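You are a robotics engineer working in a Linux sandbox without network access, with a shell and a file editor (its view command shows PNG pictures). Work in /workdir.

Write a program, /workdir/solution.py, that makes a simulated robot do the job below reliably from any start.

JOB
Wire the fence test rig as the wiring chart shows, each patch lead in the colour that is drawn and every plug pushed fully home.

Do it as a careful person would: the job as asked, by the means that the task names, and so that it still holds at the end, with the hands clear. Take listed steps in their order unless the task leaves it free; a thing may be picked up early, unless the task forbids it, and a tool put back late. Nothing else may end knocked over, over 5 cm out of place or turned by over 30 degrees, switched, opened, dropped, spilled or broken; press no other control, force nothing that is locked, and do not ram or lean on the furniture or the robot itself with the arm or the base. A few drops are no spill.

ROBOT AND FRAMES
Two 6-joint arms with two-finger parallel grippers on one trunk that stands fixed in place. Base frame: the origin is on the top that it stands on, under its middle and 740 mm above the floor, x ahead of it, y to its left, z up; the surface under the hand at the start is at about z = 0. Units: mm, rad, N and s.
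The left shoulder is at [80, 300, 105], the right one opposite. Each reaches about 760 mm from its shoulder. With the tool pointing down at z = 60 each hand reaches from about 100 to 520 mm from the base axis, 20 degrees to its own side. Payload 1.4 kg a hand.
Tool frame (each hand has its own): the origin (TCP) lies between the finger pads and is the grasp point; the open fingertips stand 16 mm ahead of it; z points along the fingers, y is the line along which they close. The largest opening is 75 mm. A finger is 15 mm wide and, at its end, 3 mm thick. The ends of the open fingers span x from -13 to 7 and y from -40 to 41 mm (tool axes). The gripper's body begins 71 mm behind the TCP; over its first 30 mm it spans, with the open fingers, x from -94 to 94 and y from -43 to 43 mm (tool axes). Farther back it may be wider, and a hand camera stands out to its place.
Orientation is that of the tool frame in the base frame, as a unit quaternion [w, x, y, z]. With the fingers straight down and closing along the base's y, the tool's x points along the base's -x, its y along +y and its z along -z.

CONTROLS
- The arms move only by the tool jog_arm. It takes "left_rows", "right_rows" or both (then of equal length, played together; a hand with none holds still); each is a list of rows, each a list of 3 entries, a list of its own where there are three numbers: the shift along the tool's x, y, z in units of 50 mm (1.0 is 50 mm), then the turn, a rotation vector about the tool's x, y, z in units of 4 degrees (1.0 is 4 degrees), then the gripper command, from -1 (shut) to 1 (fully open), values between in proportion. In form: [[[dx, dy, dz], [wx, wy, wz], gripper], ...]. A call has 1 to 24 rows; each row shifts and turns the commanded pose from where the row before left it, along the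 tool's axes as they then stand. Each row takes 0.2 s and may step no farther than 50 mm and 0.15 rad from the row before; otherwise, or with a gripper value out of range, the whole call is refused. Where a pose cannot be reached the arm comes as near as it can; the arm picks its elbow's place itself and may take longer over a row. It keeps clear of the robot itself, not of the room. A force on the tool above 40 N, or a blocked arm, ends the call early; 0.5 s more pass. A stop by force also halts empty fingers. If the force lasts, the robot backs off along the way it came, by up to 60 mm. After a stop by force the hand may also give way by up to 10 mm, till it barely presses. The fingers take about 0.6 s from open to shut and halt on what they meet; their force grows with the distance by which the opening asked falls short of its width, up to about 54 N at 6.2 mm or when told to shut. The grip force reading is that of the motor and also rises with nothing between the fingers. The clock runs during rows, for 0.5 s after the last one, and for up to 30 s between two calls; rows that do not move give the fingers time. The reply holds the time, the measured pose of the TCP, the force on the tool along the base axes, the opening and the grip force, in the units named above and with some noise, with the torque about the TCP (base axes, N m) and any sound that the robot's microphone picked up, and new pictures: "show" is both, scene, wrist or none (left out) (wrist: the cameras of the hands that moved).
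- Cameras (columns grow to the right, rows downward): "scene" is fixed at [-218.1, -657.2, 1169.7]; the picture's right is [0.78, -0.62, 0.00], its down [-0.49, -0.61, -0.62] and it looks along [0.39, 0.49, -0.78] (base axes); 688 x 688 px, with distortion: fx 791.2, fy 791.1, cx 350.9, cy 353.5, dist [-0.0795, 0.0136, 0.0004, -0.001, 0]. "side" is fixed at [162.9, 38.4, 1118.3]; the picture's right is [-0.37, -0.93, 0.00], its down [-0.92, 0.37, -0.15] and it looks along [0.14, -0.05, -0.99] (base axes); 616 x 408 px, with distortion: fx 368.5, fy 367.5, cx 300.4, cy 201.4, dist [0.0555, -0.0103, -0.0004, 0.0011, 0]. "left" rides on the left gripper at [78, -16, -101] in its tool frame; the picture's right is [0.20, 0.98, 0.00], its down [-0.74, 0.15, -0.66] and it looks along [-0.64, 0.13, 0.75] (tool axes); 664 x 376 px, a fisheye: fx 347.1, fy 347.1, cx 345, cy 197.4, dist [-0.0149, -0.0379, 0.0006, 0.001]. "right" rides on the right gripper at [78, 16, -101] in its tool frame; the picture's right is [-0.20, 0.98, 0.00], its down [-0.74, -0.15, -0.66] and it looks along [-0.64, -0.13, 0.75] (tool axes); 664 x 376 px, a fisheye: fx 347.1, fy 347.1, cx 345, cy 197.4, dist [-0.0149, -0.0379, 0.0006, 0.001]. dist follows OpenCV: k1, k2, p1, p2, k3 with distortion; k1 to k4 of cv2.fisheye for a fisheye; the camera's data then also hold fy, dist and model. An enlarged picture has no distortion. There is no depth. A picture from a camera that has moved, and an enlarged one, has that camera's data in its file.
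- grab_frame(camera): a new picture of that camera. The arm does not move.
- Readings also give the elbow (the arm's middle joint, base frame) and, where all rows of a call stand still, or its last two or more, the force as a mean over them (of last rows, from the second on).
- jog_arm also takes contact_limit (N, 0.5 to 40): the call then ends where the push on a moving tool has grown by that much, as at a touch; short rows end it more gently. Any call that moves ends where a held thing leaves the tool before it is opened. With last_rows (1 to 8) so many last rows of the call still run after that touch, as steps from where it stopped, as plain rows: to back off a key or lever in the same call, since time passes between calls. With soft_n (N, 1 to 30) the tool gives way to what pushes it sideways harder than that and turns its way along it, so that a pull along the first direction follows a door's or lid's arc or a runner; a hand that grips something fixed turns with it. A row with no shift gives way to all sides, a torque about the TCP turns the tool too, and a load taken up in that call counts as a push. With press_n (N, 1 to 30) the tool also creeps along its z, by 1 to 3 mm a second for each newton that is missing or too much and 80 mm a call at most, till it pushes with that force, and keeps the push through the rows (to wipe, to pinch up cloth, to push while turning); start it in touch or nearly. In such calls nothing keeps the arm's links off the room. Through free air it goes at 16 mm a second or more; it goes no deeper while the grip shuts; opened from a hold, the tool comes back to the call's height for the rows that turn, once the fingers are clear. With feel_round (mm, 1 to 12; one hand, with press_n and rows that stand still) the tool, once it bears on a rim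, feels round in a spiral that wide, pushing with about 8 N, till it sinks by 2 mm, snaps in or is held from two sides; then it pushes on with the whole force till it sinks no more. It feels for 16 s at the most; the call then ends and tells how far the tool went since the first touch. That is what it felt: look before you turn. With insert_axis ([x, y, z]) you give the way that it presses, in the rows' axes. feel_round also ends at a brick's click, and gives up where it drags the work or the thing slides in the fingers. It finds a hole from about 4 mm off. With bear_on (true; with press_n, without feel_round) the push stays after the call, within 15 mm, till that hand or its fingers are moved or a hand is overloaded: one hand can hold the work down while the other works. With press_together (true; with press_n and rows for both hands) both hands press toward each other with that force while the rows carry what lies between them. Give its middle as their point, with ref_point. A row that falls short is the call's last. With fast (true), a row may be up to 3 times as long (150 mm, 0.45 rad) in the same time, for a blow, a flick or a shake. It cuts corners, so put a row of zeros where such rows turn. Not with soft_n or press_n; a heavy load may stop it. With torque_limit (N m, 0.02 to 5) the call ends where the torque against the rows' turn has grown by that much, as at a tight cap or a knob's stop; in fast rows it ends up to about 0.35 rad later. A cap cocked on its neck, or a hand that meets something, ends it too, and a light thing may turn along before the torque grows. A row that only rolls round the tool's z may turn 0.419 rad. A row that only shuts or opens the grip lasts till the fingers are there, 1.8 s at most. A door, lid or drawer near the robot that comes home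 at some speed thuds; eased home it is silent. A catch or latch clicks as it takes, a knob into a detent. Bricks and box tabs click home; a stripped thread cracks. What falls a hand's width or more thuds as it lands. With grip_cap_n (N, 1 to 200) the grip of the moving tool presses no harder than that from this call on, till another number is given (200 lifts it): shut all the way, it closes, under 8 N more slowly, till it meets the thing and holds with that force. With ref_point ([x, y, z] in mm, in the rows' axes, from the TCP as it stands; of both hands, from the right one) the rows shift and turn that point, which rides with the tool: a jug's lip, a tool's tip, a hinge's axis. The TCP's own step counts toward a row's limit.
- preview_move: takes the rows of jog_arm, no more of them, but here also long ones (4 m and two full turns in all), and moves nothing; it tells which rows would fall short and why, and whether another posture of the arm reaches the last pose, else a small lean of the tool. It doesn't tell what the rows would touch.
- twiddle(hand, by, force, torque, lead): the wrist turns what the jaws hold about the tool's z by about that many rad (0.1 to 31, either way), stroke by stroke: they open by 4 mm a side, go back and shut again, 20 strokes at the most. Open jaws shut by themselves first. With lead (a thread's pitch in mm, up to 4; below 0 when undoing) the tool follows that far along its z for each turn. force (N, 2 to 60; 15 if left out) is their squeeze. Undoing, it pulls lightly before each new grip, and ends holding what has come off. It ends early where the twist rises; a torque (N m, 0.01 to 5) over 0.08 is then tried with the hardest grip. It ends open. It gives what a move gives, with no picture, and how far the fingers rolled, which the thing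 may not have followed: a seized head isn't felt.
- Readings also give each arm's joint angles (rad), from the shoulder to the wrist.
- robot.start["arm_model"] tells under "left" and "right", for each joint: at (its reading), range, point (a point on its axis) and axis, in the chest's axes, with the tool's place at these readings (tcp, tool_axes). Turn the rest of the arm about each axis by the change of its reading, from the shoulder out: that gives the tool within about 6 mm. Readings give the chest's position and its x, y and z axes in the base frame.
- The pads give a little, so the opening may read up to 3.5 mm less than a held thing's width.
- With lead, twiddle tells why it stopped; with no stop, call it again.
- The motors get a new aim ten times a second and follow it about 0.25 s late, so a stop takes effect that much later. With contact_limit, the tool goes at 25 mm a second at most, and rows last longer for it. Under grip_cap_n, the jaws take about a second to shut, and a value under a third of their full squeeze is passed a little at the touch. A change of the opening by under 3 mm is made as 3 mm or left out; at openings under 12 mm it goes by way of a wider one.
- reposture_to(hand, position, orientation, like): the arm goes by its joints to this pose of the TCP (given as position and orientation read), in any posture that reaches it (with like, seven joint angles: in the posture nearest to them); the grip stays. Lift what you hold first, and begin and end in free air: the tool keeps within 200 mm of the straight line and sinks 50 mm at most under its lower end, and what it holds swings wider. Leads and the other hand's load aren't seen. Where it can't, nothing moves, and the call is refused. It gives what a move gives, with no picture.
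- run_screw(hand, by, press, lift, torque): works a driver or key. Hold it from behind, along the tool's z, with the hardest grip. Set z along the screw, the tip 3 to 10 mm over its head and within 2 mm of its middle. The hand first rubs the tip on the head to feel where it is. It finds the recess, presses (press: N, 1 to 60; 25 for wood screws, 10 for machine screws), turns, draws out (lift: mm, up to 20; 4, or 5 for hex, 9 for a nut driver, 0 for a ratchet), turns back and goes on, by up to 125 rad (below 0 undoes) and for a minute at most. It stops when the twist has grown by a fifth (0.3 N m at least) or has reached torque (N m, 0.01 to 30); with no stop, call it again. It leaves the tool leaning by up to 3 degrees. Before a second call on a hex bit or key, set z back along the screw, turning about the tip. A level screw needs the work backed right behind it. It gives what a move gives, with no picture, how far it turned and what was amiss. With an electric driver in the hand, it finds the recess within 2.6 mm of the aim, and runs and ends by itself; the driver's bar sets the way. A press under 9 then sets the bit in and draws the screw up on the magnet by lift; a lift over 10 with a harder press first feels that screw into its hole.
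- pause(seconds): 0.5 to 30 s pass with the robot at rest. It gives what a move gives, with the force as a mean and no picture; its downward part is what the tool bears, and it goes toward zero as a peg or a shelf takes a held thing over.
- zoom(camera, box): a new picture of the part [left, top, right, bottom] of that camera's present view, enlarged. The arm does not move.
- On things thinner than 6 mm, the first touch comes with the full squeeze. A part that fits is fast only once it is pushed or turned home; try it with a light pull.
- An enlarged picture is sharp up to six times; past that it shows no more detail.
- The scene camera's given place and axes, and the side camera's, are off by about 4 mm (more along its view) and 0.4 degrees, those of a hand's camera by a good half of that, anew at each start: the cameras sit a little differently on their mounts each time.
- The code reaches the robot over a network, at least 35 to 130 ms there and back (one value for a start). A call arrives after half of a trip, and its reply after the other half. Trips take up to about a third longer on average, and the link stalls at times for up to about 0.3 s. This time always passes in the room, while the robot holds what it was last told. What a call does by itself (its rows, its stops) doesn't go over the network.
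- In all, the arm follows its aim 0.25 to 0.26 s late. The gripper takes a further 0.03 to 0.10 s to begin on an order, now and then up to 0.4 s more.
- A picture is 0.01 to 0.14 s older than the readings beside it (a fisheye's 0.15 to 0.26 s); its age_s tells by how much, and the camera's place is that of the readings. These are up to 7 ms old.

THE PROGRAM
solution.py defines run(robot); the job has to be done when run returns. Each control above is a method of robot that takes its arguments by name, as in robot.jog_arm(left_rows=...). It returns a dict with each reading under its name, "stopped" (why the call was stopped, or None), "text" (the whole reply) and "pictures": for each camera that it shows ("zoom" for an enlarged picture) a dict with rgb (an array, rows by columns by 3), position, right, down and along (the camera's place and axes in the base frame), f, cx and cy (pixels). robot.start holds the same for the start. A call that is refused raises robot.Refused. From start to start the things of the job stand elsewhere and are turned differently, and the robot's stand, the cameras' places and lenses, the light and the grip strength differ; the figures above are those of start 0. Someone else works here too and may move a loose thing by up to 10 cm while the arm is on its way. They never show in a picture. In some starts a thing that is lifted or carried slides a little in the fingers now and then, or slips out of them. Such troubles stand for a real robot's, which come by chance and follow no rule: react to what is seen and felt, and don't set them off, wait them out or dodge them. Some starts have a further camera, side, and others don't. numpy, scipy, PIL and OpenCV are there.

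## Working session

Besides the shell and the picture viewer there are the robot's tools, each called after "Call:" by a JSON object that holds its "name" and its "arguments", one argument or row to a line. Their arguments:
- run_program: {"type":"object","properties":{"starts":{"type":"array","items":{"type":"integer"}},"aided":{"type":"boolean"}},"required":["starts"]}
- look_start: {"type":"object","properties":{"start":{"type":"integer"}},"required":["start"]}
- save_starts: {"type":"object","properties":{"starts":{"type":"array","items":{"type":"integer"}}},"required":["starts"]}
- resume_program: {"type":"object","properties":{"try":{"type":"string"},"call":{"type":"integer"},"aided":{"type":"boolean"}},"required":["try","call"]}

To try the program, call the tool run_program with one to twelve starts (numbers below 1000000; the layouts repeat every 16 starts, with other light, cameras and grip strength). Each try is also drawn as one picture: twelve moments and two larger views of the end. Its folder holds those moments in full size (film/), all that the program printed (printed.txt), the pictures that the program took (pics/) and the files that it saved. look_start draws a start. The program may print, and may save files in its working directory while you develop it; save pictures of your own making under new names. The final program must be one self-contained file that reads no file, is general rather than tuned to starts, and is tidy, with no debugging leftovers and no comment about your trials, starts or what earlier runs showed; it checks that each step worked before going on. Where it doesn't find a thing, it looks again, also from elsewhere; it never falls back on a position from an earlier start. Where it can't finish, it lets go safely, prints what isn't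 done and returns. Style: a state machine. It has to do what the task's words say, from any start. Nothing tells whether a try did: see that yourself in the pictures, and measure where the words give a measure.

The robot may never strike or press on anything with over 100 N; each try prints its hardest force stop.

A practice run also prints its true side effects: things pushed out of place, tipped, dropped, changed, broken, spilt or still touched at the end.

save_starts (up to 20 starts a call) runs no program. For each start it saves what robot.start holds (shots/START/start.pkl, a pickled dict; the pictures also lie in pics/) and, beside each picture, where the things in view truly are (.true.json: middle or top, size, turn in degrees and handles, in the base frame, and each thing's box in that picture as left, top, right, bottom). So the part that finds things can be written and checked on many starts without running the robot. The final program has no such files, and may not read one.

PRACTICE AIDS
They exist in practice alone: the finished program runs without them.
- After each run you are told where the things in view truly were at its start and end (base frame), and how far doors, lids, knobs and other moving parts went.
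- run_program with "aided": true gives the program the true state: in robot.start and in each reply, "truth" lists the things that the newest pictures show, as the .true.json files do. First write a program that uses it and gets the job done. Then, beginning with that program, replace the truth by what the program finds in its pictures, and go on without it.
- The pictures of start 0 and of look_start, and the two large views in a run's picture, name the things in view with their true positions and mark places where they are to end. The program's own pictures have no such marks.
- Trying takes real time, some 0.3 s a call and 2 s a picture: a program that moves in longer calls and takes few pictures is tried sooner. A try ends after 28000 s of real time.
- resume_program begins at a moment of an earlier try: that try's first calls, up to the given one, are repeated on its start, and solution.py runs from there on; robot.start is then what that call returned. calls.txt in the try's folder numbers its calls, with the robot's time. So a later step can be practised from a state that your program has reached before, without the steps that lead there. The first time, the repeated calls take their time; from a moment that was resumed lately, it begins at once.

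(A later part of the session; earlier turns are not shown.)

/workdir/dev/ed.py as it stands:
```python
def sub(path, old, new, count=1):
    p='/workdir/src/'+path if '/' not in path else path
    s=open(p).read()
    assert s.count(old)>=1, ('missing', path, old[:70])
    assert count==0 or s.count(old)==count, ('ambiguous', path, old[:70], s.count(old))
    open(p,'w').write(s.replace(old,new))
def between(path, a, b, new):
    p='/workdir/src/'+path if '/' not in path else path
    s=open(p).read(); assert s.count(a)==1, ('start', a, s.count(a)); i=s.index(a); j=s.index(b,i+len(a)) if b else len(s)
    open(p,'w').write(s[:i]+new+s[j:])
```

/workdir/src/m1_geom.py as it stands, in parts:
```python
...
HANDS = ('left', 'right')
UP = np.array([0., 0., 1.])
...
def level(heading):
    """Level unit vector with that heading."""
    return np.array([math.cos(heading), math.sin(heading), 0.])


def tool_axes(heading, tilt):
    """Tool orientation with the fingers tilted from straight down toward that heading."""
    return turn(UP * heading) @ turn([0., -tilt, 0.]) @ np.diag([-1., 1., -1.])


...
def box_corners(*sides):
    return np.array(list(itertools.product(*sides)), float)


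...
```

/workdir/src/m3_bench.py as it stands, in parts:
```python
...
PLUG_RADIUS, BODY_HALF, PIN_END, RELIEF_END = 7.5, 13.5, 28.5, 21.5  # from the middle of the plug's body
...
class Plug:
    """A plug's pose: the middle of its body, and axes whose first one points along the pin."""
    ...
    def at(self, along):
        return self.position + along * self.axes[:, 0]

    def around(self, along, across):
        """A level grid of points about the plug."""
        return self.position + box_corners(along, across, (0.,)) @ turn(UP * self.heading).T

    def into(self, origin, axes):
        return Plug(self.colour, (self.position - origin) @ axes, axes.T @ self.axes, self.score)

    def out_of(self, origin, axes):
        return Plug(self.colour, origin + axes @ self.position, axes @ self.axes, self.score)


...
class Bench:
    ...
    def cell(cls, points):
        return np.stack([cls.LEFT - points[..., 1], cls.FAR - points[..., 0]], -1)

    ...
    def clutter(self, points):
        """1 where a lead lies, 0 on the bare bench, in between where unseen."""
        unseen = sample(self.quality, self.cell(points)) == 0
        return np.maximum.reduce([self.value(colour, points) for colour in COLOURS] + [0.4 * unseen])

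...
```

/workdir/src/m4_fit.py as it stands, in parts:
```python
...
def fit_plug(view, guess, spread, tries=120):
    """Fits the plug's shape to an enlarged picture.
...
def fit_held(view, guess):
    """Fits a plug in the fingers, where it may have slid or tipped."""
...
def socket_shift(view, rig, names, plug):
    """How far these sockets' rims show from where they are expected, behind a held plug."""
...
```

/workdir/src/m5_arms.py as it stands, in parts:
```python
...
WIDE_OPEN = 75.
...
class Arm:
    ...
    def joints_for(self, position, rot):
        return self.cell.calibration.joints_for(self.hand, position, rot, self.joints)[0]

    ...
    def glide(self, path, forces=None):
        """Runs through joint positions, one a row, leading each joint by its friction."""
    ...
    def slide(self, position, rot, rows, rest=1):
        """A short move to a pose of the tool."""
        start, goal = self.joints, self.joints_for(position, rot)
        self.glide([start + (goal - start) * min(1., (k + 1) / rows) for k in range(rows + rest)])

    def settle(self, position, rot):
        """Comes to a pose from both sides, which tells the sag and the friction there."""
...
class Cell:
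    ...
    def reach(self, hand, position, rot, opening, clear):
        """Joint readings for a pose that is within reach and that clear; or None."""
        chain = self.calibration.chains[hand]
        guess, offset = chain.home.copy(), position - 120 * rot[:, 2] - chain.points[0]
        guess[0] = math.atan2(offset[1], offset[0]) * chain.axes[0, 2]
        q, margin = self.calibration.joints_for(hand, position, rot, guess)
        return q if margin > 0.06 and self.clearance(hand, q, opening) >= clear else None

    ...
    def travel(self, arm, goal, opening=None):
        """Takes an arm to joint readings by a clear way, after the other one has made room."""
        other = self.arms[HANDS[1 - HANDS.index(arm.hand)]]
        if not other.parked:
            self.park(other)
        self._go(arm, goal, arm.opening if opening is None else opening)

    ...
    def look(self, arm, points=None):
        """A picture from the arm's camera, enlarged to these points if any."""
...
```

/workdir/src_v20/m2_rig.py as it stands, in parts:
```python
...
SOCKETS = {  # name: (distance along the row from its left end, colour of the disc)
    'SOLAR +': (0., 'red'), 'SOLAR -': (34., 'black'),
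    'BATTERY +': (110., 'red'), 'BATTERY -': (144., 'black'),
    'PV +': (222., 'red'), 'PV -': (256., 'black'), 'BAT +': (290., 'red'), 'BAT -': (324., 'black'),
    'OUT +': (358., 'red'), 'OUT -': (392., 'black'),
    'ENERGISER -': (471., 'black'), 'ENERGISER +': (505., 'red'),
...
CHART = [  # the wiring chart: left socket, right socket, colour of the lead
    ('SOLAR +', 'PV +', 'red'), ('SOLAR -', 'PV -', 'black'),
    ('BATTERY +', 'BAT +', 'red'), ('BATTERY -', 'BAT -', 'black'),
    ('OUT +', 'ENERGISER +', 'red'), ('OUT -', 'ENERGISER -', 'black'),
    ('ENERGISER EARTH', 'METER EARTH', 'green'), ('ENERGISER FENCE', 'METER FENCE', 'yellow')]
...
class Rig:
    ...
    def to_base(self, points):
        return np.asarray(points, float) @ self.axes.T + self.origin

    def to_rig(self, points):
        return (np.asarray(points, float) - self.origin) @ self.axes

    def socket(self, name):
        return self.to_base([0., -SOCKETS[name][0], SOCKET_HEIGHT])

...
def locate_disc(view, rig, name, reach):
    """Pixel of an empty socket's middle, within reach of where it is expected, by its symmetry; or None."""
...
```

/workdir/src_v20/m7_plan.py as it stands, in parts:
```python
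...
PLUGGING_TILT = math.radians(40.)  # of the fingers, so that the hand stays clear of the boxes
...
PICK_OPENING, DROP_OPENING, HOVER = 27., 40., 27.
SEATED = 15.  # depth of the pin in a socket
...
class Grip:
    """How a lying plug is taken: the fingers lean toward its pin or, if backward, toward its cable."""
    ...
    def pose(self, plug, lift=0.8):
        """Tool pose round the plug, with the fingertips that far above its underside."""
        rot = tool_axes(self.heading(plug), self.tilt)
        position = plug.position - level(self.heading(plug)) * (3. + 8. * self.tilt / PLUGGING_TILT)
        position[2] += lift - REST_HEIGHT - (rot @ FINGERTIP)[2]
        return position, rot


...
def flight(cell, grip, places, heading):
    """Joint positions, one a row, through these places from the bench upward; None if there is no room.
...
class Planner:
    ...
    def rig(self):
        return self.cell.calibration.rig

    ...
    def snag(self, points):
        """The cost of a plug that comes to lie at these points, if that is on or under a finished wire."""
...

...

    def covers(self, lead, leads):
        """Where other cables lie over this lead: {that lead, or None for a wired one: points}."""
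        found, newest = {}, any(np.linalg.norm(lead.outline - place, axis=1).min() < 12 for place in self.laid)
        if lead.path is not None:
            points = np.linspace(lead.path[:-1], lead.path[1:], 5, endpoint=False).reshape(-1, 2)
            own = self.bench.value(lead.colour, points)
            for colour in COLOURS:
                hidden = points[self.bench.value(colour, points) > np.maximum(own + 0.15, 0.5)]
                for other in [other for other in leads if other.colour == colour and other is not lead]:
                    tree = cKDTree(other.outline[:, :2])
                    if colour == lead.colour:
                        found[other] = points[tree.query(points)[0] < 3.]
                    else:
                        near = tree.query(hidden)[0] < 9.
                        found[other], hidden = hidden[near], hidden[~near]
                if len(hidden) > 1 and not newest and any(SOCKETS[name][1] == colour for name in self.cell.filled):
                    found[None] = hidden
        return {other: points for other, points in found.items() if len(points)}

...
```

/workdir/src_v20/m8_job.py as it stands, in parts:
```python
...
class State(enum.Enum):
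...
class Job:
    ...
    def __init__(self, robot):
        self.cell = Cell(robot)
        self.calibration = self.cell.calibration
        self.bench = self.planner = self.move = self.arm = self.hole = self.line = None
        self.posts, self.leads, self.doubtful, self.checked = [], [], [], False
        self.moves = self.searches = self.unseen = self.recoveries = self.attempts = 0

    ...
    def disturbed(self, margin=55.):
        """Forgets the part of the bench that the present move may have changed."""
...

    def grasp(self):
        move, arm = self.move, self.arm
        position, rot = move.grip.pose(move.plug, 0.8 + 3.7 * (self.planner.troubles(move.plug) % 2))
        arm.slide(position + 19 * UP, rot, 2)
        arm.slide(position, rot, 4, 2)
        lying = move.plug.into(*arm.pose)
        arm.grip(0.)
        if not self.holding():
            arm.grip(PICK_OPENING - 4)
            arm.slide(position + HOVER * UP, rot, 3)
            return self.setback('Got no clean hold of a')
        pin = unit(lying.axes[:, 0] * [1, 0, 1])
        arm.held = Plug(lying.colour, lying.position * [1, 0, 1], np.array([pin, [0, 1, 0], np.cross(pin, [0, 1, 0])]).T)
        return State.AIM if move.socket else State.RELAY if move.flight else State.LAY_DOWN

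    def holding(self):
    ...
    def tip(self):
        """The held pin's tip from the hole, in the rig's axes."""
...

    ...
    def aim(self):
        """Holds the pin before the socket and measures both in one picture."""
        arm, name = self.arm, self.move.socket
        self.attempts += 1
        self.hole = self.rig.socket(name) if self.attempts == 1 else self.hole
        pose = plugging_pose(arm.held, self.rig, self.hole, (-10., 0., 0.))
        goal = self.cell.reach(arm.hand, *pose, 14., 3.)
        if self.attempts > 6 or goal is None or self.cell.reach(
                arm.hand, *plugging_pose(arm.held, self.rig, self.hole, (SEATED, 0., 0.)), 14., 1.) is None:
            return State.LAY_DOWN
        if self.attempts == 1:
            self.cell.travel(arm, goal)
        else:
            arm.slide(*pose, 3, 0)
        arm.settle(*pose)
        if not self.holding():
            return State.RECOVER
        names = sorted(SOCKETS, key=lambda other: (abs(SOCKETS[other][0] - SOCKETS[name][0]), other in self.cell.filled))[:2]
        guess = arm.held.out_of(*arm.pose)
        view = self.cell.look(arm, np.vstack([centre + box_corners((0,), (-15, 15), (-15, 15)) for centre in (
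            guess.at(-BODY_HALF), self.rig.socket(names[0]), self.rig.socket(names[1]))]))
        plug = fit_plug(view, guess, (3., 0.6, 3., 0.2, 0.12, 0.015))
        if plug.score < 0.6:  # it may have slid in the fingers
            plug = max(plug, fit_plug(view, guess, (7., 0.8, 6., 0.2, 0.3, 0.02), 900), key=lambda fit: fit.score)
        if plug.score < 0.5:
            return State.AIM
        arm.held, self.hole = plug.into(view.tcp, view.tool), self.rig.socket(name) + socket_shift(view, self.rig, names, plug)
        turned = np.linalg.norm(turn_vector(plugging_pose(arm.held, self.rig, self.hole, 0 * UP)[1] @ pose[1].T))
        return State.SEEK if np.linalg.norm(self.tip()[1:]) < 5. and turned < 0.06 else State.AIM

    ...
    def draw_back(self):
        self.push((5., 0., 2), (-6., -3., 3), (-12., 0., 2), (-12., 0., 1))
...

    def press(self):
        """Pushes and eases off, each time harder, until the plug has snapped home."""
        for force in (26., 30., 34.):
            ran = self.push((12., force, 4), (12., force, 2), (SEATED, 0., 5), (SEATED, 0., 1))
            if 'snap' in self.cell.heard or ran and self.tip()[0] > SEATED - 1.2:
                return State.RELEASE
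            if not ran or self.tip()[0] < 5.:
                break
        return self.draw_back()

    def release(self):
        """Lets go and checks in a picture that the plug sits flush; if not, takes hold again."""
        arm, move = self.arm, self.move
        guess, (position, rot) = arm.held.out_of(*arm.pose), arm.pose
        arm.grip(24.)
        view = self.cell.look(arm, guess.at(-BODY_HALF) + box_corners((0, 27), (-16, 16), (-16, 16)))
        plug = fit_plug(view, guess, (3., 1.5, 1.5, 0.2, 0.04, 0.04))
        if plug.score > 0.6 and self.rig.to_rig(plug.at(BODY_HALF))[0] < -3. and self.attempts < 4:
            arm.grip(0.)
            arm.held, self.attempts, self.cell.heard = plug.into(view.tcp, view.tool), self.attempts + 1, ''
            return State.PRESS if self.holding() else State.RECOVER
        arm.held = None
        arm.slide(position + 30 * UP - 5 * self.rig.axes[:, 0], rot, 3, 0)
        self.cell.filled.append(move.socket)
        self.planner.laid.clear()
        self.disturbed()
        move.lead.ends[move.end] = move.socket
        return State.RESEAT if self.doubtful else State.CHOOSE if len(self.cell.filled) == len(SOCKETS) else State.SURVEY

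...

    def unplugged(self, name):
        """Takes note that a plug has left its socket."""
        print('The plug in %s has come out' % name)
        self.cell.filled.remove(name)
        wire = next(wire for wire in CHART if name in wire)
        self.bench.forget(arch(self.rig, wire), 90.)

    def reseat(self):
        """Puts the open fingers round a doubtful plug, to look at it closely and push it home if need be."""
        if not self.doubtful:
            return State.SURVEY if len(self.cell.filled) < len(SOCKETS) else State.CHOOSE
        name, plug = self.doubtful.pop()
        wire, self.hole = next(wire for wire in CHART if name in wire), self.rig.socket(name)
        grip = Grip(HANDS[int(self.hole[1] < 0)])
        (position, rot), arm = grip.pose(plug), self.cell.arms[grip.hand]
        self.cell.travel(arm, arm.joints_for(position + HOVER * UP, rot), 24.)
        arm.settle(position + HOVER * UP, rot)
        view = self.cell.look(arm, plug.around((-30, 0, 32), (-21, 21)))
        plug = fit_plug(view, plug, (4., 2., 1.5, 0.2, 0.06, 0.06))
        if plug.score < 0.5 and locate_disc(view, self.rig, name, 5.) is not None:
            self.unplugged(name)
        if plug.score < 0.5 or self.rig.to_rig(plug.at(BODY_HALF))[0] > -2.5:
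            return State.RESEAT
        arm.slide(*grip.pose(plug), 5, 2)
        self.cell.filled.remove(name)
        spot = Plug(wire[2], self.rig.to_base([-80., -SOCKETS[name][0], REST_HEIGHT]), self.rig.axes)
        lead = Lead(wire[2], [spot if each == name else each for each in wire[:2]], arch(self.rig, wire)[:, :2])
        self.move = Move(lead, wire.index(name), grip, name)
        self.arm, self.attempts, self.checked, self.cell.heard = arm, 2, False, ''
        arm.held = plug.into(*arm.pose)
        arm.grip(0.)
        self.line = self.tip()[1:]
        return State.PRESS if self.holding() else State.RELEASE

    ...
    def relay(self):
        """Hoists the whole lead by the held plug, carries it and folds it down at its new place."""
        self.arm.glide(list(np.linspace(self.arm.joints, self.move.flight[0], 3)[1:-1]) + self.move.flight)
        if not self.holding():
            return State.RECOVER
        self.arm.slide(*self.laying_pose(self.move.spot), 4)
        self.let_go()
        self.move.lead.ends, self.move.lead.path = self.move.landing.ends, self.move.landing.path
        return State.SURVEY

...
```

```bash
cd /workdir && cat dev/dbg.py dev/mk.sh dev/n.sh dev/ps.py; ls dev runs; nproc; free -m
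```

```text
# ======== development harness (not part of the final program)
import pickle, time, traceback, os
np.set_printoptions(precision=1, suppress=True, linewidth=200)
LOG, NOTES, SNAPS = [], [], []
STOP_AFTER = 99
def say(*a):
    NOTES.append('[%d] ' % len(LOG) + ' '.join(str(x) for x in a))
_print = print
def print(*a):
    say('PRINT', *a); _print('[%d]' % len(LOG), *a)
def pack(rep):
    return dict(rep, pictures={k: dict(p, rgb=cv2.imencode('.png', np.asarray(p['rgb'], np.uint8), [cv2.IMWRITE_PNG_COMPRESSION, 1])[1].tobytes()) for k, p in (rep.get('pictures') or {}).items()})
def unpack(rep):
    return dict(rep, pictures={k: dict(p, rgb=cv2.imdecode(np.frombuffer(p['rgb'], np.uint8), 1) if isinstance(p['rgb'], bytes) else p['rgb']) for k, p in (rep.get('pictures') or {}).items()})
class Rec:
    def __init__(s, robot, replay=()):
        s.r = robot; s.Refused = robot.Refused; s.replay = list(replay); s.start = robot.start
    def __getattr__(s, name):
        def call(**kw):
            rep = unpack(s.replay.pop(0)[2]) if s.replay else getattr(s.r, name)(**kw)
            LOG.append((name, kw, pack(rep)))
            if rep.get('stopped') or 'out of reach' in rep['text']: say('STOP', rep.get('stopped'), [k + str(v) for k, v in rep.items() if 'reach' in k])
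            if rep.get('heard'): say('heard', rep['heard'])
            return rep
        return call
def top_image(job):
    b = job.bench; im = np.clip(b.rgb[..., ::-1] * 150, 0, 255).astype(np.uint8).copy(); im[b.quality == 0] = (70, 30, 70)
    P = lambda p: tuple(int(round(x)) for x in Bench.cell(np.asarray(p)[:2]))
    for n in SOCKETS: cv2.circle(im, P(job.rig.socket(n)), 5, (255, 255, 255), -1 if n in job.cell.filled else 1)
    for l in job.leads:
        for p in (l.path if l.path is not None else [])[::2]: cv2.circle(im, P(p), 1, (255, 255, 255), -1)
        for k in l.loose: cv2.putText(im, 'LR'[k], P(l.ends[k].at(34)), 0, 0.4, (255, 255, 255), 1)
    for c in COLOURS:
        for p in b.plugs(c): cv2.arrowedLine(im, P(p.position), P(p.at(28)), (255, 255, 0), 1)
    m = job.move
    if m: cv2.arrowedLine(im, P(m.plug.position), P(job.rig.socket(m.socket) if m.spot is None else m.spot.position), (0, 255, 255), 1, tipLength=0.05)
    if m and m.landing: cv2.polylines(im, [np.array([P(p) for p in m.landing.path])], False, (0, 255, 255), 1)
    cv2.putText(im, 'move %d call %d' % (job.moves, len(LOG)), (5, 20), 0, 0.6, (255, 255, 255), 1)
    return im
def draw_fit(v, p):
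    im = np.clip(v.rgb[..., ::-1], 0, 255).astype(np.uint8).copy()
    pl, _, _ = plug_edges((v.origin - p.position) @ p.axes)
    for x in v.pixels(p.position + pl @ p.axes.T):
        if np.isfinite(x).all(): cv2.circle(im, (int(x[0] * 16), int(x[1] * 16)), 28, (255, 255, 0), -1, cv2.LINE_AA, 4)
    im = im[::-1, ::-1].copy(); cv2.putText(im, '%d %s %.2f' % (len(LOG), CUR[0], p.score), (5, 30), 0, 1.0, (0, 255, 255), 2)
    return im
CUR = ['']
def wrapf(owner, name, after):
    f = owner[name] if isinstance(owner, dict) else getattr(owner, name)
    def g(*a, **k):
        r = f(*a, **k); after(r, *a, **k); return r
    if isinstance(owner, dict): owner[name] = g
    else: setattr(owner, name, g)
def _fit(p, v, g, *a, **k):
    if len(a) > 1 and a[1] == 24: return
    say('  fit %.2f' % p.score, p.colour, p.position, 'moved', (p.position - g.position) @ g.axes, np.degrees(turn_vector(g.axes.T @ p.axes)), 'in hand', (p.position - v.tcp) @ v.tool @ tool_axes(0, PLUGGING_TILT).T)
    cv2.imwrite('fit_%04d.jpg' % len(LOG), draw_fit(v, p))
wrapf(globals(), 'fit_plug', _fit)
wrapf(globals(), 'search_plug', lambda p, v, g: (say('  WIDE'), _fit(p, v, g)))
wrapf(globals(), 'crossed', lambda r, *a: r and say('PRINT crossed'))
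wrapf(globals(), 'socket_shift', lambda r, *a: say('  ring', r))
wrapf(Arm, 'settle', lambda r, s, p, rot: say('  settle err', s.pose[0] - p, 'fric', s.friction * 1000))
wrapf(Arm, 'slide', lambda r, s, p, rot, *a: say('  slide err', s.pose[0] - p, np.degrees(turn_vector(s.pose[1] @ rot.T)), 'tipz %.1f' % (s.pose[0] + s.pose[1] @ FINGERTIP)[2]))
wrapf(Arm, 'grip', lambda r, s, o: say('  grip', o, s.width, s.cell.reply[s.hand + '_grip_force']))
wrapf(Job, 'push', lambda r, s, *a: say('  push', a[0], s.tip(), s.cell.reply.get(s.arm.hand + '_mean force')))
def _state(name):
    f = getattr(Job, name)
    def g(s):
        CUR[0] = name; t0 = time.process_time(); n0 = len(LOG)
        if name == 'survey' and s.moves >= STOP_AFTER: f(s); s.move = None; cv2.imwrite('top_end.jpg', top_image(s)); return State.FINISH
        r = f(s); extra = ''
        if name == 'choose':
            m = s.move if r in (State.INSPECT, State.TUG) else None; s.move, keep = m, s.move
            cv2.imwrite('top_%04d.jpg' % len(LOG), top_image(s)); s.move = keep
            if m: extra = 'MOVE %d: %s %s end %d u=%.0f hd=%.0f -> %s %s' % (s.moves, m.grip.hand, m.lead.colour, m.end, s.rig.along(m.plug.position), np.degrees(m.plug.heading), m.socket, '' if m.spot is None else '%s u=%.0f d=%.0f hd=%.0f tilt %.1f %s' % ('RELAY' if m.flight else 'TUG' if m.piece else 'shift', s.rig.along(m.spot.position), -s.rig.to_rig(m.spot.position)[0], np.degrees(m.spot.heading), m.grip.tilt, m.grip.backward))
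        if name in ('calibrate', 'finish') and s.calibration.rig:
            for h in HANDS:
                a = s.calibration.values[s.calibration._part(h)]; say('  ', h, np.degrees(a[:6]), np.degrees(a[6:9]), a[9:12], np.degrees(a[12:15]), a[15:])
            extra = str(s.calibration.values[-3:] * [1, 1, 57.3]) + ' tips %d posts %d sightings %s' % (len(s.calibration.fingertips), len(s.posts), [len(x[0]) for x in s.calibration.sightings.values()])
        if name in ('aim', 'seek') and s.arm.held is not None and s.hole is not None: extra = 'tip %s' % s.tip()
        say(name, '->', r.name, 't=%.0f cpu=%.1f calls=%d' % (s.cell.reply['time'], time.process_time() - t0, len(LOG) - n0), extra)
        return r
    setattr(Job, name, g)
for _s in State:
    if _s is not State.DONE: _state(_s.name.lower())
REPLAY = None
def run(robot):
    t0 = time.time(); replay = []; start = robot.start
    if REPLAY:
        old = pickle.load(open('/workdir/runs/%s/log.pkl' % REPLAY[0], 'rb')); start = old[0]; replay = old[1][:REPLAY[1]]
    rec = Rec(robot, replay); rec.start = start
    try:
        job = Job(rec); job.run()
    except Exception:
        print(traceback.format_exc()[-1500:])
    finally:
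        say('real %.0f s' % (time.time() - t0))
        open('notes.txt', 'w').write('\n'.join(NOTES) + '\n')
        pickle.dump((start, LOG), open('log.pkl', 'wb'))
#!/bin/bash
# usage: mk.sh [python statements appended]
cd /workdir; cat src/m*.py dev/dbg.py > solution.py; for a in "$@"; do echo "$a" >> solution.py; done; python -m py_compile solution.py && wc -l solution.py
#!/bin/bash
# brief notes
grep -h "MOVE\|PRINT\|STOP\|real \|press ->\|seek -> AIM\|aim -> [ALR]\|inspect -> C\|release -> P" /workdir/runs/$1/notes.txt | grep -v "press -> RELEASE" | sed 's/choose -> INSPECT //; s/cpu=[0-9.]* calls=[0-9]* //; s/; the commanded pose is now the measured one//' | grep -v "out of reach\|survey: the" | cut -c1-150
"""planner dry run with ideal outcomes"""
exec(open('/workdir/dev/t.py').read())
TINT={'red':(1.5,.25,.25),'black':(.3,.3,.3),'green':(.3,.95,.4),'yellow':(1.7,1.4,.15)}
def setup(s):
    class R: start=pickle.load(open('/workdir/shots/%d/start.pkl'%s,'rb'))
    d=pickle.load(open('/workdir/dev/first%d.pkl'%s,'rb')); cell=Cell(R); cal=cell.calibration; cal.values[-3:]=d['values'][-3:]; cal.rig=Rig(*d['values'][-3:])
    b=Bench(cal,cell.filled); h,w=d['quality'].shape; o=(slice(160,None),slice(32,32+1344)) if h==512 else (slice(None),)*2
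    b.rgb[o]=d['rgb']; b.quality[o]=d['quality']; b.maps=likeness(b.rgb); b.sighted=[(q,Plug(c,p,a,sc)) for q,c,p,a,sc in d['sighted']]
    return cell,b,Planner(cell,b)
P=lambda p: tuple(int(round(x)) for x in Bench.cell(np.asarray(p)[:2]))
def draw(b,rig,stack):
    b.rgb[:]=1; b.quality[:]=1
    for l in stack:
        cv2.polylines(b.rgb,[np.array([P(p) for p in l.path])],False,TINT[l.colour],4)
        for k in l.loose: cv2.fillConvexPoly(b.rgb,np.array([P(p) for p in l.ends[k].around((-13,13),(-7,7))[[0,1,3,2]]]),TINT[l.colour])
    b.maps=likeness(b.rgb)
def image(b,rig,txt):
    im=np.clip(b.rgb[...,::-1]*150,0,255).astype(np.uint8).copy()
    for lo,hi in BOXES: cv2.polylines(im,[np.array([P(p) for p in rig.to_base(box_corners((lo[0],hi[0]),(lo[1],hi[1]),(0,)))[[0,1,3,2]]])],True,(255,255,255),2)
    cv2.polylines(im,[np.array([P(p) for p in rig.to_base(box_corners((-540,330),(-935,265),(0,)))[[0,1,3,2]]])],True,(0,0,0),2)
    for y in (300,-300): cv2.circle(im,P((80,y)),45,(0,0,0),2)
    cv2.putText(im,txt,(300,40),0,1.3,(255,255,255),2); return im
def dry(s,noise=0.,seed=0):
    rng=np.random.default_rng(seed)
    cell,b,pl=setup(s); rig=cell.calibration.rig
    leads=[l for c in COLOURS for l in find_leads(b,c,[])]
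    name={l:'%s%d'%(l.colour[0].upper() if l.colour!='black' else 'K',rig.along(l.ends[0].position)+25) for l in leads}
    cov={l:pl.covers(l,leads) for l in leads}
    print('start',s,'covers',{name[l]:{name.get(o):len(p) for o,p in c.items()} for l,c in cov.items() if c})
    stack=sorted(leads,key=lambda l:-sum(map(len,cov[l].values()))); out=[]; ims=[]; t0=time.process_time(); n=0
    while len(cell.filled)<16 and n<45:
        n+=1; m=pl.choose([l for l in stack if l.loose])
        if m is None: out.append('NONE'); ims.append(image(b,rig,'none')); break
        l=m.lead
        if m.socket:
            wire=next(w for w in CHART if m.socket in w)
            if len(l.loose)==2:
                first=m.plug; l.ends=pl.aftermath(l,m.end,wire).ends; o=l.ends[1-m.end]; a,c=end_point(rig,m.socket),o.at(-21.)
                t=np.linspace(0,1,60)[:,None]; l.path=((1-t)**3*c+3*(1-t)**2*t*o.at(-150.)+3*(1-t)*t*t*(a-190*rig.axes[:,0])+t**3*a)[:,:2]
                sn=pl.snag(np.array([first.position,o.position,o.at(18.)])); out.append('%s>W%d%s'%(name[l],CHART.index(wire)+1,'!%.1f,%.1f'%(sn[0],sn[1:].max()) if sn.max()>0.6 else ''))
            else: l.ends[m.end]=m.socket; l.path=arch(rig,wire)[:,:2]
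            cell.filled.append(m.socket); pl.laid.clear()
        elif m.flight:
            mid=(m.landing.ends[0].position+m.landing.ends[1].position)/2
            new=resting(l.colour,mid+rng.normal(size=3)*noise,m.spot.heading+rng.normal()*noise/70)
            l.ends=new.ends; l.path=np.linspace(new.path[:-1],new.path[1:],6,endpoint=False).transpose(1,0,2).reshape(-1,2); pl.laid.append(l.ends[0].position)
            out.append('[%s %s u%.0f d%.0f h%.0f]'%(name[l],m.grip.hand[0],rig.along(mid),-rig.to_rig(mid)[0],math.degrees(m.spot.heading-rig.heading)))
        else: l.ends[m.end]=Plug(l.colour,m.spot.position,m.spot.axes); out.append('(shift %s)'%name[l]); pl.laid.append(m.spot.position)
        stack.remove(l); stack.append(l); draw(b,rig,stack)
        if m.flight: ims.append(image(b,rig,'%d: %s'%(s,out[-1])))
    print('  ',n,'moves cpu %.0f:'%(time.process_time()-t0),' '.join(out)); return ims
if __name__=='__main__':
    ims=[]
    for s in sys.argv[2:]: ims+=dry(int(s),float(sys.argv[1]))
    sheet([cv2.resize(i,None,fx=0.42,fy=0.42,interpolation=cv2.INTER_AREA) for i in ims[:18]],3,'/workdir/v/a%s.jpg'%sys.argv[2])
dev:
am.py
b1.py
base.py
c1.py
c2.py
c3.py
c4.py
c5.py
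cal0.pkl
caldata.pkl
collect.py
d1.py
data_019_start0.pkl
data_019_start1.pkl
data_019_start2.pkl
data_019_start4.pkl
data_019_start5.pkl
data_019_start7.pkl
data_020_start1.pkl
data_020_start10.pkl
data_020_start12.pkl
dbg.py
e1.py
e10.py
e11.py
e12.py
e13.py
e2.py
e3.py
e4.py
e5.py
e6.py
e7.py
e8.py
e9.py
ed.py
f1.py
f2.py
f3.py
f4.py
f5.py
fake.py
first0.pkl
first1.pkl
first11.pkl
first2.pkl
first3.pkl
first4.pkl
first5.pkl
first7.pkl
fitj.py
fitj2.py
fits.py
fr.py
fr2.py
g1.py
g2.py
g3.py
g4.py
g5.py
k1.py
l1.py
mk.sh
model0.py
n.sh
pics.py
ps.py
rect.py
rp.py
s1.py
s2.py
s3.py
sfm.pkl
sfm.py
sfm2.pkl
sfm2.py
sheet.py
shots.py
stat.py
t.py
tops.py
u.py
w1.py
w2.py
w3.py
w4.py
w5.py
w6.py
w7.py
w8.py
w9.py
x1.py
x2.py

runs:
002_start0
003_start0
004_start0
005_start0
006_start0
007_start11
007_start13
007_start3
007_start7
008_start0
009_start0
010_start0
011_start0
012_start0
013_start0
014_start0
015_start0
015_start11
015_start3
015_start7
016_start0
017_start0
017_start1
017_start11
017_start2
017_start3
017_start4
017_start5
017_start7
018_start2
019_start0
019_start1
019_start2
019_start4
019_start5
019_start7
020_start0
020_start1
020_start10
020_start12
020_start13
020_start14
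020_start15
020_start3
020_start6
020_start7
020_start8
020_start9
2
               total        used        free      shared  buff/cache   available
Mem:            3984         365        3140          13         714        3619
Swap:              0           0           0
```

```bash
cd /workdir && cat dev/l1.py; cat dev/t.py; cat dev/ed.py; python dev/l1.py 2>&1 | tail -70
```

```text
exec(open('/workdir/dev/t.py').read())
rows=[]
for run in ('020_start1','020_start10','020_start12','019_start2','019_start4','019_start5','019_start7','019_start0','019_start1'):
    F,M=pickle.load(open('/workdir/dev/data_%s.pkl'%run,'rb')); st=pickle.load(open('/workdir/shots/%s/start.pkl'%run.split('start')[1],'rb'))
    class R: start=st
    cell=Cell(R)
    for a,b in zip(M,M[1:]):
        if a['landing'] and b['n']-a['n']>12:
            L=[Plug(*e) for e in a['landing']]; c=[[Plug(*e) for e in l[1]] for l in b['leads'] if l[0]==L[0].colour and not any(isinstance(e,str) for e in l[1])]
            if not c: continue
            g=min(c,key=lambda e:sum(np.linalg.norm(x.position-y.position) for x,y in zip(e,L))); e=a['end']; grip=Grip(*a['grip'])
            cell.calibration.rig=Rig(*a['rig']); cell.filled[:]=a['filled']; land=resting(L[0].colour,(L[0].position+L[1].position)/2,L[0].heading)
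            sw=next((s for s in (1.,.6,.2) if flight(cell,grip,unfolding(grip,land,e,land.ends[1-e].at(20.),s),grip.heading(L[e]))),0)
            d=lambda k:np.r_[((g[k].position-L[k].position)@L[k].axes)[:2]*[1,1-2*k],np.degrees(wrap(g[k].heading-L[k].heading))*(1-2*k)]
            rows.append((sw,grip.tilt,run,a['n'],d(e),d(1-e)))
for sw in (1.,.6,.2,0):
    r=[x for x in rows if x[0]==sw]
    if r:
        print('swing',sw,len(r),'held med',np.median([x[4] for x in r],0),'p80',np.percentile(np.abs([x[4] for x in r]),80,0),'other med',np.median([x[5] for x in r],0),'p80',np.percentile(np.abs([x[5] for x in r]),80,0))
        for x in r:
            if np.abs(np.r_[x[4],x[5]]).max()>32: print('    ',x[2],x[3],'%.1f'%x[1],x[4].round(),x[5].round())
import sys,pickle,glob,time
import numpy as np
np.set_printoptions(precision=2, suppress=True, linewidth=190)
for f in sorted(glob.glob('/workdir/src/m*.py')): exec(compile(open(f).read(),f,'exec'))
def load_views(run, st=None):
    L=pickle.load(open(run+'/log.pkl','rb'))
    if st is None: st=L[0][1]
    cal=Calibration(st); V=[]; last=st
    for t,r in L:
        if t=='start': continue
        if 'left_position' in r: last=r
        for k,c in (r.get('pictures') or {}).items():
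            if c['position'][2]>500: continue
            h=min(HANDS,key=lambda h:abs(np.linalg.norm(np.array(c['position'])-last[h+'_position'])-129)+0.01*np.linalg.norm(np.array(c['position'])-last[h+'_position']-orientation(last,h)@cal.mounts[h][0])*100)
            v=View(c,h,{k:read_joints(last,k,cal.chains[k]) for k in HANDS},last[h+'_gripper_width']); v.tag=t; v.truth=r.get('truth'); V.append(cal.place(v))
    return st,cal,V
def bgr(v): return np.clip(v.rgb[...,::-1],0,255).astype(np.uint8).copy()
def sheet(ims,n,path='/workdir/v/a.png'):
    ims=list(ims)
    while len(ims)%n: ims.append(ims[0]*0)
    cv2.imwrite(path,np.vstack([np.hstack(ims[i:i+n]) for i in range(0,len(ims),n)]))

def calib(cal,V):
    for v in V: cal.note(v,find_controller(v))
    cal.guess_rig(); cal.solve(1.5)
    for reach in (10,5,2):
        cal.sightings={}
        for v in V: cal.note(cal.place(v),measure_sockets(v,cal.rig,reach))
        m=cal.solve()
    for v in V: cal.place(v)
    return m
def showcal(cal):
    for h in HANDS:
        a=cal.values[cal._part(h)]; print('  ',h,np.degrees(a[:6]),np.degrees(a[6:9]),a[9:12],np.degrees(a[12:15]),a[15:])
    print('  rig',cal.rig.origin,np.degrees(cal.rig.heading))
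def top_image(b,plugs=(),leads=()):
    im=np.clip(b.rgb[...,::-1]*150,0,255).astype(np.uint8).copy(); im[b.quality==0]=(60,0,60)
    P=lambda p: tuple(int(round(x)) for x in Bench.cell(np.asarray(p)[:2]))
    for l in leads:
        for p in l: cv2.circle(im,P(p),1,(255,255,255),-1)
    for p in plugs:
        cv2.arrowedLine(im,P(p.position),P(p.position+30*level(p.heading)),(255,255,0),1); cv2.putText(im,'%.2f'%p.score,P(p.position+[38,12,0]),0,0.35,(255,255,255),1)
    return im
def draw_fit(v,p,im=None,col=(0,255,255),edges=False):
    im=bgr(v) if im is None else im
    if edges:
        e,_=picture_edges(v,v.focal[0]/np.linalg.norm(p.position-v.origin)); e=e.astype(int); im[e[:,1],e[:,0]]=(255,128,0)
    pl,_,_=plug_edges((v.origin-p.position)@p.axes)
    for x in v.pixels(p.position+pl@p.axes.T):
        if np.isfinite(x).all(): cv2.circle(im,(int(x[0]*16),int(x[1]*16)),36,col,-1,cv2.LINE_AA,4)
    x=v.pixels(p.at(PIN_END))
    if np.isfinite(x).all(): cv2.drawMarker(im,(int(x[0]),int(x[1])),(0,255,0),cv2.MARKER_CROSS,14,1)
    cv2.putText(im,'%.2f'%p.score,(5,22),0,0.8,(0,255,255),2)
    return im
def sub(path, old, new, count=1):
    p='/workdir/src/'+path if '/' not in path else path
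    s=open(p).read()
    assert s.count(old)>=1, ('missing', path, old[:70])
    assert count==0 or s.count(old)==count, ('ambiguous', path, old[:70], s.count(old))
    open(p,'w').write(s.replace(old,new))
def between(path, a, b, new):
    p='/workdir/src/'+path if '/' not in path else path
    s=open(p).read(); assert s.count(a)==1, ('start', a, s.count(a)); i=s.index(a); j=s.index(b,i+len(a)) if b else len(s)
    open(p,'w').write(s[:i]+new+s[j:])
swing 1.0 47 held med [ 2.86  0.21 -1.16] p80 [10.16  5.1  18.86] other med [-6.42 -7.61  3.48] p80 [38.01 21.01 23.2 ]
     020_start1 68 0.7 [14.  9. 19.] [ 70.  -1. -16.]
     020_start1 273 0.7 [ 1. -3.  2.] [44. 14. -5.]
     020_start10 439 0.7 [9. 8. 3.] [  18.  -14. -177.]
     020_start12 69 0.3 [-15.   5. 169.] [  7. -21. -11.]
     020_start12 310 0.7 [5. 2. 7.] [ 43.  -8. -12.]
     020_start12 384 0.7 [ -6. -27. 174.] [-17. -54. 175.]
     020_start12 410 0.7 [-20.   8. 179.] [-50. -14.   1.]
     019_start2 68 0.7 [-13.   4. 157.] [-31.  12.  18.]
     019_start5 517 0.7 [12. -6. 33.] [-26.  -9. 133.]
     019_start0 370 0.7 [-3. -3. -8.] [-39. -57. -28.]
     019_start0 391 0.7 [ 7. -0. -6.] [ 33. -72. -24.]
     019_start0 413 0.7 [  25. -306.   -8.] [-79. 382. 168.]
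     019_start1 66 0.7 [ 10.  -8. -20.] [-61.  32.  34.]
     019_start1 86 0.7 [5. 3. 7.] [ 56. -14. -16.]
     019_start1 371 0.7 [-152.  -18. -176.] [ -5. -46.  26.]
     019_start1 391 0.7 [-0. -1. -1.] [-44. -15. -43.]
     019_start1 522 0.0 [5. 4. 3.] [44.  1.  4.]
swing 0.6 13 held med [ 1.92 -0.13 -1.61] p80 [ 5.17  4.52 12.49] other med [ 9.93 -6.78  1.2 ] p80 [40.65 21.21 21.5 ]
     019_start2 176 0.7 [0. 4. 0.] [49. 22.  1.]
     019_start2 544 0.7 [ 2. -6. -0.] [-24. -64. -29.]
     019_start5 499 0.7 [ -2.   4. 173.] [  -1.  -13. -171.]
     019_start0 709 0.0 [ 36. -57.   4.] [-171. -113. -163.]
     019_start0 819 0.7 [   2.   -0. -154.] [56. 18. -6.]
swing 0.2 12 held med [5.96 0.64 0.85] p80 [10.48  4.28 16.89] other med [33.01 12.85  3.49] p80 [72.03 33.29 12.44]
     020_start1 448 0.7 [16. 16. 29.] [ 77.   4. -17.]
     020_start1 465 0.7 [13. 18. 48.] [105.  34. -18.]
     020_start1 482 0.7 [ 2. -0.  5.] [ 39.   9. -11.]
     020_start10 533 0.7 [ 4. -2.  0.] [23. 52. 13.]
     019_start4 333 0.7 [11. -1. -6.] [ 54. -30. -11.]
     019_start7 393 0.3 [ 7.  3. 19.] [82. 47. -1.]
     019_start7 460 0.7 [6. 1. 0.] [49. -3.  4.]
```

```bash
cd /workdir && cat dev/fake.py; cat dev/rp.py; cat dev/collect.py; df -h /workdir | tail -1; du -sh runs
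```

```text
import sys; sys.argv=['x']
exec(open('/workdir/dev/ps.py').read().split("if __name__")[0])
class Fake:
    class Refused(Exception): pass
    def __init__(s,start):
        s.start=start; s.r=dict(start); s.ch={h:Chain(start,h) for h in HANDS}; s.q={h:read_joints(start,h,s.ch[h]) for h in HANDS}; s.fail=[]; s.width=13.5
    def jog_arm(s,**kw):
        h=list(kw)[0][:-5]; p,R=s.ch[h].pose(s.q[h]); rows=kw[h+'_rows']; assert 1<=len(rows)<=24
        f=s.fail.pop(0) if s.fail else None
        for a,b,g in rows[:max(1,len(rows)//2)] if f else rows:
            assert np.linalg.norm(a)<=1 and np.linalg.norm(b)*4<=8.6 and -1<=g<=1
            p=p+R@np.array(a)*50; R=R@turn(np.radians(np.array(b)*4)); s.q[h],m=s.ch[h].solve(p,R,s.q[h])
        r=s.r=dict(s.r); r[h+'_position']=s.ch[h].pose(s.q[h])[0].tolist(); r[h+'_joint angles']=np.insert(s.q[h],2,0).tolist(); r[h+'_gripper_width']=max(s.width,(g+1)*37.5)
        r['stopped']='force' if f=='stop' else None; r['text']='out of reach' if f=='reach' else ''; return r
cell,b,pl=setup(2); job=Job(Fake(cell.robot.start)); cell.robot=job.cell.robot; job.cell,job.calibration,job.bench,job.planner=cell,cell.calibration,b,pl; rb=cell.robot
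leads=[l for c in COLOURS for l in find_leads(b,c,[])]; print(len(leads),len([l for c in COLOURS for l in find_leads(b,c,leads)])); job.leads=leads
def prep(m):
    job.move,job.arm=m,cell.arms[m.grip.hand]; p,R=m.grip.pose(m.plug); cell.travel(job.arm,cell.reach(job.arm.hand,p+HOVER*UP,R,27.,0.),27.); return job.grasp()
m=pl.choose(leads); print(prep(m)); rb.fail=[None,'reach']; print(job.relay(),m.plug.position,m.spot.position)
l=leads[3]; m=Move(l,0,next(g for g in GRIPS if pl.can_grasp(g,l.ends[0])),'PV +'); p0=m.plug.position; print(prep(m),job.lay_down(),p0,m.plug.position)
l=leads[4]; m=Move(l,1,next(g for g in GRIPS if pl.can_grasp(g,l.ends[1])),'PV +'); p0=m.plug.position; print(prep(m),job.recover(),job.lay_down(),p0,m.plug.position)
l=leads[5]; m=Move(l,1,next(g for g in GRIPS if pl.can_grasp(g,l.ends[1])),'PV +'); print(prep(m),job.recover(),job.recover(),job.arm.held)
cell,b,pl=setup(2); cell.robot=rb; cell.reply=rb.r; job.cell,job.calibration,job.bench,job.planner=cell,cell.calibration,b,pl
for a in cell.arms.values(): a.aim=a.joints
l=[l for c in COLOURS for l in find_leads(b,c,[])][1]; job.move=pl.tugging(l,0); job.arm=cell.arms[job.move.grip.hand]; rb.width=2.; print(job.tug())
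cell.filled.append('PV +'); l.ends[1]='PV +'; print(pl.shifting(l,0,'SOLAR +').spot); print([(x.colour,[type(e).__name__ for e in x.ends]) for x in find_leads(b,'red',[l])]); print(job.finish())
"""offline replay: job = replay('015_start7', n) runs the try's own solution.py on its log up to call n"""
import sys,pickle,time,numpy as np,os
class End(Exception): pass
class Dead:
    class Refused(Exception): pass
    start=None
    def __getattr__(s,n):
        def f(**k): raise End((n,k))
        return f
def replay(run,n,src=None,quiet=True):
    G=sys.modules['__main__'].__dict__
    code=open(src or '/workdir/runs/%s/solution.py'%run).read()
    os.makedirs('/tmp/rp',exist_ok=True); os.chdir('/tmp/rp')
    exec(compile(code,'sol','exec'),G)
    st,L=pickle.load(open('/workdir/runs/%s/log.pkl'%run,'rb'))
    rec=G['Rec'](Dead(),L[:n]); rec.start=st
    job=G['Job'](rec); G['job']=job
    if 'hook' in G: G['hook']()
    try: job.run()
    except End as e: pass
    os.chdir('/workdir')
    return job
"""collect.py RUN : replays a try and stores the inspect views and the moves"""
import sys; sys.path.insert(0,'/workdir/dev')
exec(open('/workdir/dev/rp.py').read())
FITS,MOVES=[],[]
def P(p): return p if isinstance(p,str) else (p.colour,p.position.copy(),p.axes.copy(),p.score)
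def hook():
    G=globals()
    def after(p,v,g,*a,**k):
        if len(a)>1 and a[1]==24: return
        d=dict(v.__dict__); d['rgb']=cv2.imencode('.png',v.rgb.astype(np.uint8))[1].tobytes()
        FITS.append(dict(n=len(LOG),state=CUR[0],view=d,wide=len(a)>1 and a[1]==24,guess=P(g),result=P(p),rig=job.calibration.values[-3:].copy(),filled=list(job.cell.filled)))
    wrapf(G,'fit_plug',after)
    def chosen(r,s):
        if r in (State.INSPECT,State.TUG):
            m=s.move
            MOVES.append(dict(n=len(LOG),rig=s.calibration.values[-3:].copy(),filled=list(s.cell.filled),leads=[(l.colour,[P(e) for e in l.ends],l.path) for l in s.leads],lead=s.leads.index(m.lead),end=m.end,socket=m.socket,spot=m.spot and P(m.spot),landing=m.landing and [P(e) for e in m.landing.ends],grip=(m.grip.hand,m.grip.tilt,m.grip.backward),tug=m.piece is not None))
    wrapf(Job,'choose',chosen)
run=sys.argv[1]; name=run
t0=time.time(); job=replay(run,10**6)
pickle.dump((FITS,MOVES),open('/workdir/dev/data_%s.pkl'%name,'wb')); import resource; sys.stderr.write('%s %d %d %.0f s %d MB\n'%(name,len(FITS),len(MOVES),time.time()-t0,resource.getrusage(0).ru_maxrss/1000))
/dev/vda        252G  6.2G   76G   8% /
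4.1G	runs
```

```bash
cd /workdir && cat > /tmp/e1.py <<'EOF'
exec(open('/workdir/dev/ed.py').read())
J='m8_job.py'
sub(J,"self.moves = self.searches = self.unseen = self.recoveries = self.attempts = 0",
      "self.moves = self.searches = self.unseen = self.recoveries = self.attempts = self.regrasps = 0")
# grasp: draw the pin out from under a cable
sub(J,'''    def grasp(self):
        move, arm = self.move, self.arm
''','''    def grasp(self):
        """Takes the plug, and draws its pin out from under any cable before it is lifted."""
        move, arm = self.move, self.arm
''')
sub(J,'''        return State.AIM if move.socket else State.RELAY if move.flight else State.LAY_DOWN
''','''        clear = position - 18 * level(move.plug.heading) + 2 * UP
        if self.planner.hooked(move.plug) and self.cell.reach(arm.hand, clear, rot, 14., 3.) is not None:
            arm.slide(clear, rot, 3)
        return State.AIM if move.socket else State.RELAY if move.flight else State.LAY_DOWN
''')
between(J,'''        plug = fit_plug(view, guess, (3., 0.6, 3., 0.2, 0.12, 0.015))''','''        turned = np.linalg''','''        plug = fit_held(view, guess)
        if plug.score > 0.5:
            arm.held = plug.into(view.tcp, view.tool)
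        by_middle = 2. < (tool_axes(0., PLUGGING_TILT) @ arm.held.position)[0] < 19.
        if self.regrasps < 2 and (plug.score < 0.66 or not by_middle):
            self.regrasps += 1
            return State.LAY_DOWN
        if plug.score <= 0.5:
            return State.AIM
        self.hole = self.rig.socket(name) + socket_shift(view, self.rig, names, plug)
''')
between(J,'''            if 'snap' in self.cell.heard or ran''','''    def release(self)''','''            if 'snap' in self.cell.heard or ran and self.tip()[0] > SEATED - 1.2 and self.shows_flush():
                return State.RELEASE
            if not ran or self.tip()[0] < 5.:
                break
        return self.draw_back()

    def look_at_held(self):
        guess = self.arm.held.out_of(*self.arm.pose)
        return self.cell.look(self.arm, guess.at(-BODY_HALF) + box_corners((0, 27), (-16, 16), (-16, 16))), guess

    def shows_flush(self):
        """Whether a picture bears out that the plug is home, and has not just slid back in the fingers."""
        view, guess = self.look_at_held()
        plug = fit_held(view, guess)
        if plug.score > 0.66:
            self.arm.held = plug.into(view.tcp, view.tool)
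        return plug.score > 0.66 and np.linalg.norm(self.tip() - [SEATED, 0., 0.]) < 3.

''')
between(J,'''        arm, move = self.arm, self.move
        guess, (position, rot) = arm.held''','''        plug = fit_plug(view, guess, (3., 1.5''','''        arm, move, (position, rot) = self.arm, self.move, self.arm.pose
        arm.grip(24.)
        view, guess = self.look_at_held()
''')
between(J,'''        arm.held = None
        arm.slide(position + 30 * UP''','''    def unplugged(self''','''        arm.held, self.regrasps = None, 0
        arm.slide(position + 30 * UP - 5 * self.rig.axes[:, 0], rot, 3, 0)
        self.cell.filled.append(move.socket)
        self.planner.laid.clear()
        self.disturbed()
        move.lead.ends[move.end] = move.socket
        if plug.score < 0.5 or self.doubtful:
            return State.RESEAT if self.doubtful else State.CHECK
        return State.CHOOSE if len(self.cell.filled) == len(SOCKETS) else State.SURVEY

    # -------- making sure that the plugs have stayed in

    def check(self):
        """Looks at the seated plugs from above, two at a time, for any that have come out or stand proud."""
        self.cell.pops, self.checked, self.moves = 0, True, self.moves + 1
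        for pair in zip(list(SOCKETS)[::2], list(SOCKETS)[1::2]):
            position = self.rig.to_base([-60., -(SOCKETS[pair[0]][0] + SOCKETS[pair[1]][0]) / 2, 110.])
            arm = self.cell.arms[HANDS[int(position[1] < 0)]]
            names = [name for name in pair if name in self.cell.filled]
            q = self.cell.reach(arm.hand, position, tool_axes(self.rig.heading, 0.3), WIDE_OPEN, 5.)
            if names and q is not None:
                self.cell.travel(arm, q, WIDE_OPEN)
                self.check_plugs(arm, names)
        return State.RESEAT

    def check_plugs(self, arm, names):
        homes = [Plug(SOCKETS[name][1], self.rig.socket(name) - BODY_HALF * self.rig.axes[:, 0], self.rig.axes)
                 for name in names]
        view = self.cell.look(arm, np.vstack([home.around((-45, 30), (-18, 18)) for home in homes]))
        for name, home in zip(names, homes):
            plug = fit_plug(view, home, (5., 1.5, 0.7, 0.2, 0.04, 0.04))
            if plug.score < 0.6 and locate_disc(view, self.rig, name, 5.) is not None:
                self.unplugged(name)
            elif plug.score < 0.5:
                self.doubtful.append((name, home))
            elif (home.position - plug.position) @ self.rig.axes[:, 0] > 3.:
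                self.doubtful.append((name, plug))

''')
between(J,'''        name, plug = self.doubtful.pop()''','''        arm.slide(*grip.pose(plug), 5, 2)''','''        name, before = self.doubtful.pop()
        wire, self.hole = next(wire for wire in CHART if name in wire), self.rig.socket(name)
        grip = Grip(HANDS[int(self.hole[1] < 0)])
        (position, rot), arm = grip.pose(before), self.cell.arms[grip.hand]
        self.cell.travel(arm, arm.joints_for(position + HOVER * UP, rot), 24.)
        arm.settle(position + HOVER * UP, rot)
        view = self.cell.look(arm, before.around((-30, 0, 32), (-21, 21)))
        plug = fit_plug(view, before, (4., 2., 1.5, 0.2, 0.06, 0.06))
        if plug.score < 0.5 and (before.score < 0.5 or locate_disc(view, self.rig, name, 5.) is not None):
            self.unplugged(name)
        if plug.score < 0.5 or self.rig.to_rig(plug.at(BODY_HALF))[0] > -2.5:
            return State.RESEAT
''')
sub(J,'''        self.arm.glide(list(np.linspace(self.arm.joints, self.move.flight[0], 3)[1:-1]) + self.move.flight)
''','''        (position, rot), rows = self.arm.pose, self.move.flight
        aside = self.arm.joints_for(position + 22 * UP, rot) - rows[0]
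        rows = [q + aside * max(0., 1. - k / 12) for k, q in enumerate(rows)]
        self.arm.glide([(self.arm.joints + rows[0]) / 2] + rows)
''')
P='m7_plan.py'
sub(P,'''    def covers(self, lead, leads):''','''    def hooked(self, plug):
        """Whether a cable may lie over the plug's pin."""
        ahead = plug.around(np.arange(20, 33, 2), (-3, 0, 3))
        return self.bench.clutter(ahead).max() > 0.6 or self.snag(ahead).max() > 2.

    def covers(self, lead, leads):''')
EOF
python /tmp/e1.py && sed -n '/def aim/,/def seek/p' src/m8_job.py
```

```text
    def aim(self):
        """Holds the pin before the socket and measures both in one picture."""
        arm, name = self.arm, self.move.socket
        self.attempts += 1
        self.hole = self.rig.socket(name) if self.attempts == 1 else self.hole
        pose = plugging_pose(arm.held, self.rig, self.hole, (-10., 0., 0.))
        goal = self.cell.reach(arm.hand, *pose, 14., 3.)
        if self.attempts > 6 or goal is None or self.cell.reach(
                arm.hand, *plugging_pose(arm.held, self.rig, self.hole, (SEATED, 0., 0.)), 14., 1.) is None:
            return State.LAY_DOWN
        if self.attempts == 1:
            self.cell.travel(arm, goal)
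        else:
            arm.slide(*pose, 3, 0)
        arm.settle(*pose)
        if not self.holding():
            return State.RECOVER
        names = sorted(SOCKETS, key=lambda other: (abs(SOCKETS[other][0] - SOCKETS[name][0]), other in self.cell.filled))[:2]
        guess = arm.held.out_of(*arm.pose)
        view = self.cell.look(arm, np.vstack([centre + box_corners((0,), (-15, 15), (-15, 15)) for centre in (
            guess.at(-BODY_HALF), self.rig.socket(names[0]), self.rig.socket(names[1]))]))
        plug = fit_held(view, guess)
        if plug.score > 0.5:
            arm.held = plug.into(view.tcp, view.tool)
        by_middle = 2. < (tool_axes(0., PLUGGING_TILT) @ arm.held.position)[0] < 19.
        if self.regrasps < 2 and (plug.score < 0.66 or not by_middle):
            self.regrasps += 1
            return State.LAY_DOWN
        if plug.score <= 0.5:
            return State.AIM
        self.hole = self.rig.socket(name) + socket_shift(view, self.rig, names, plug)
        turned = np.linalg.norm(turn_vector(plugging_pose(arm.held, self.rig, self.hole, 0 * UP)[1] @ pose[1].T))
        return State.SEEK if np.linalg.norm(self.tip()[1:]) < 5. and turned < 0.06 else State.AIM

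    def seek(self):
```

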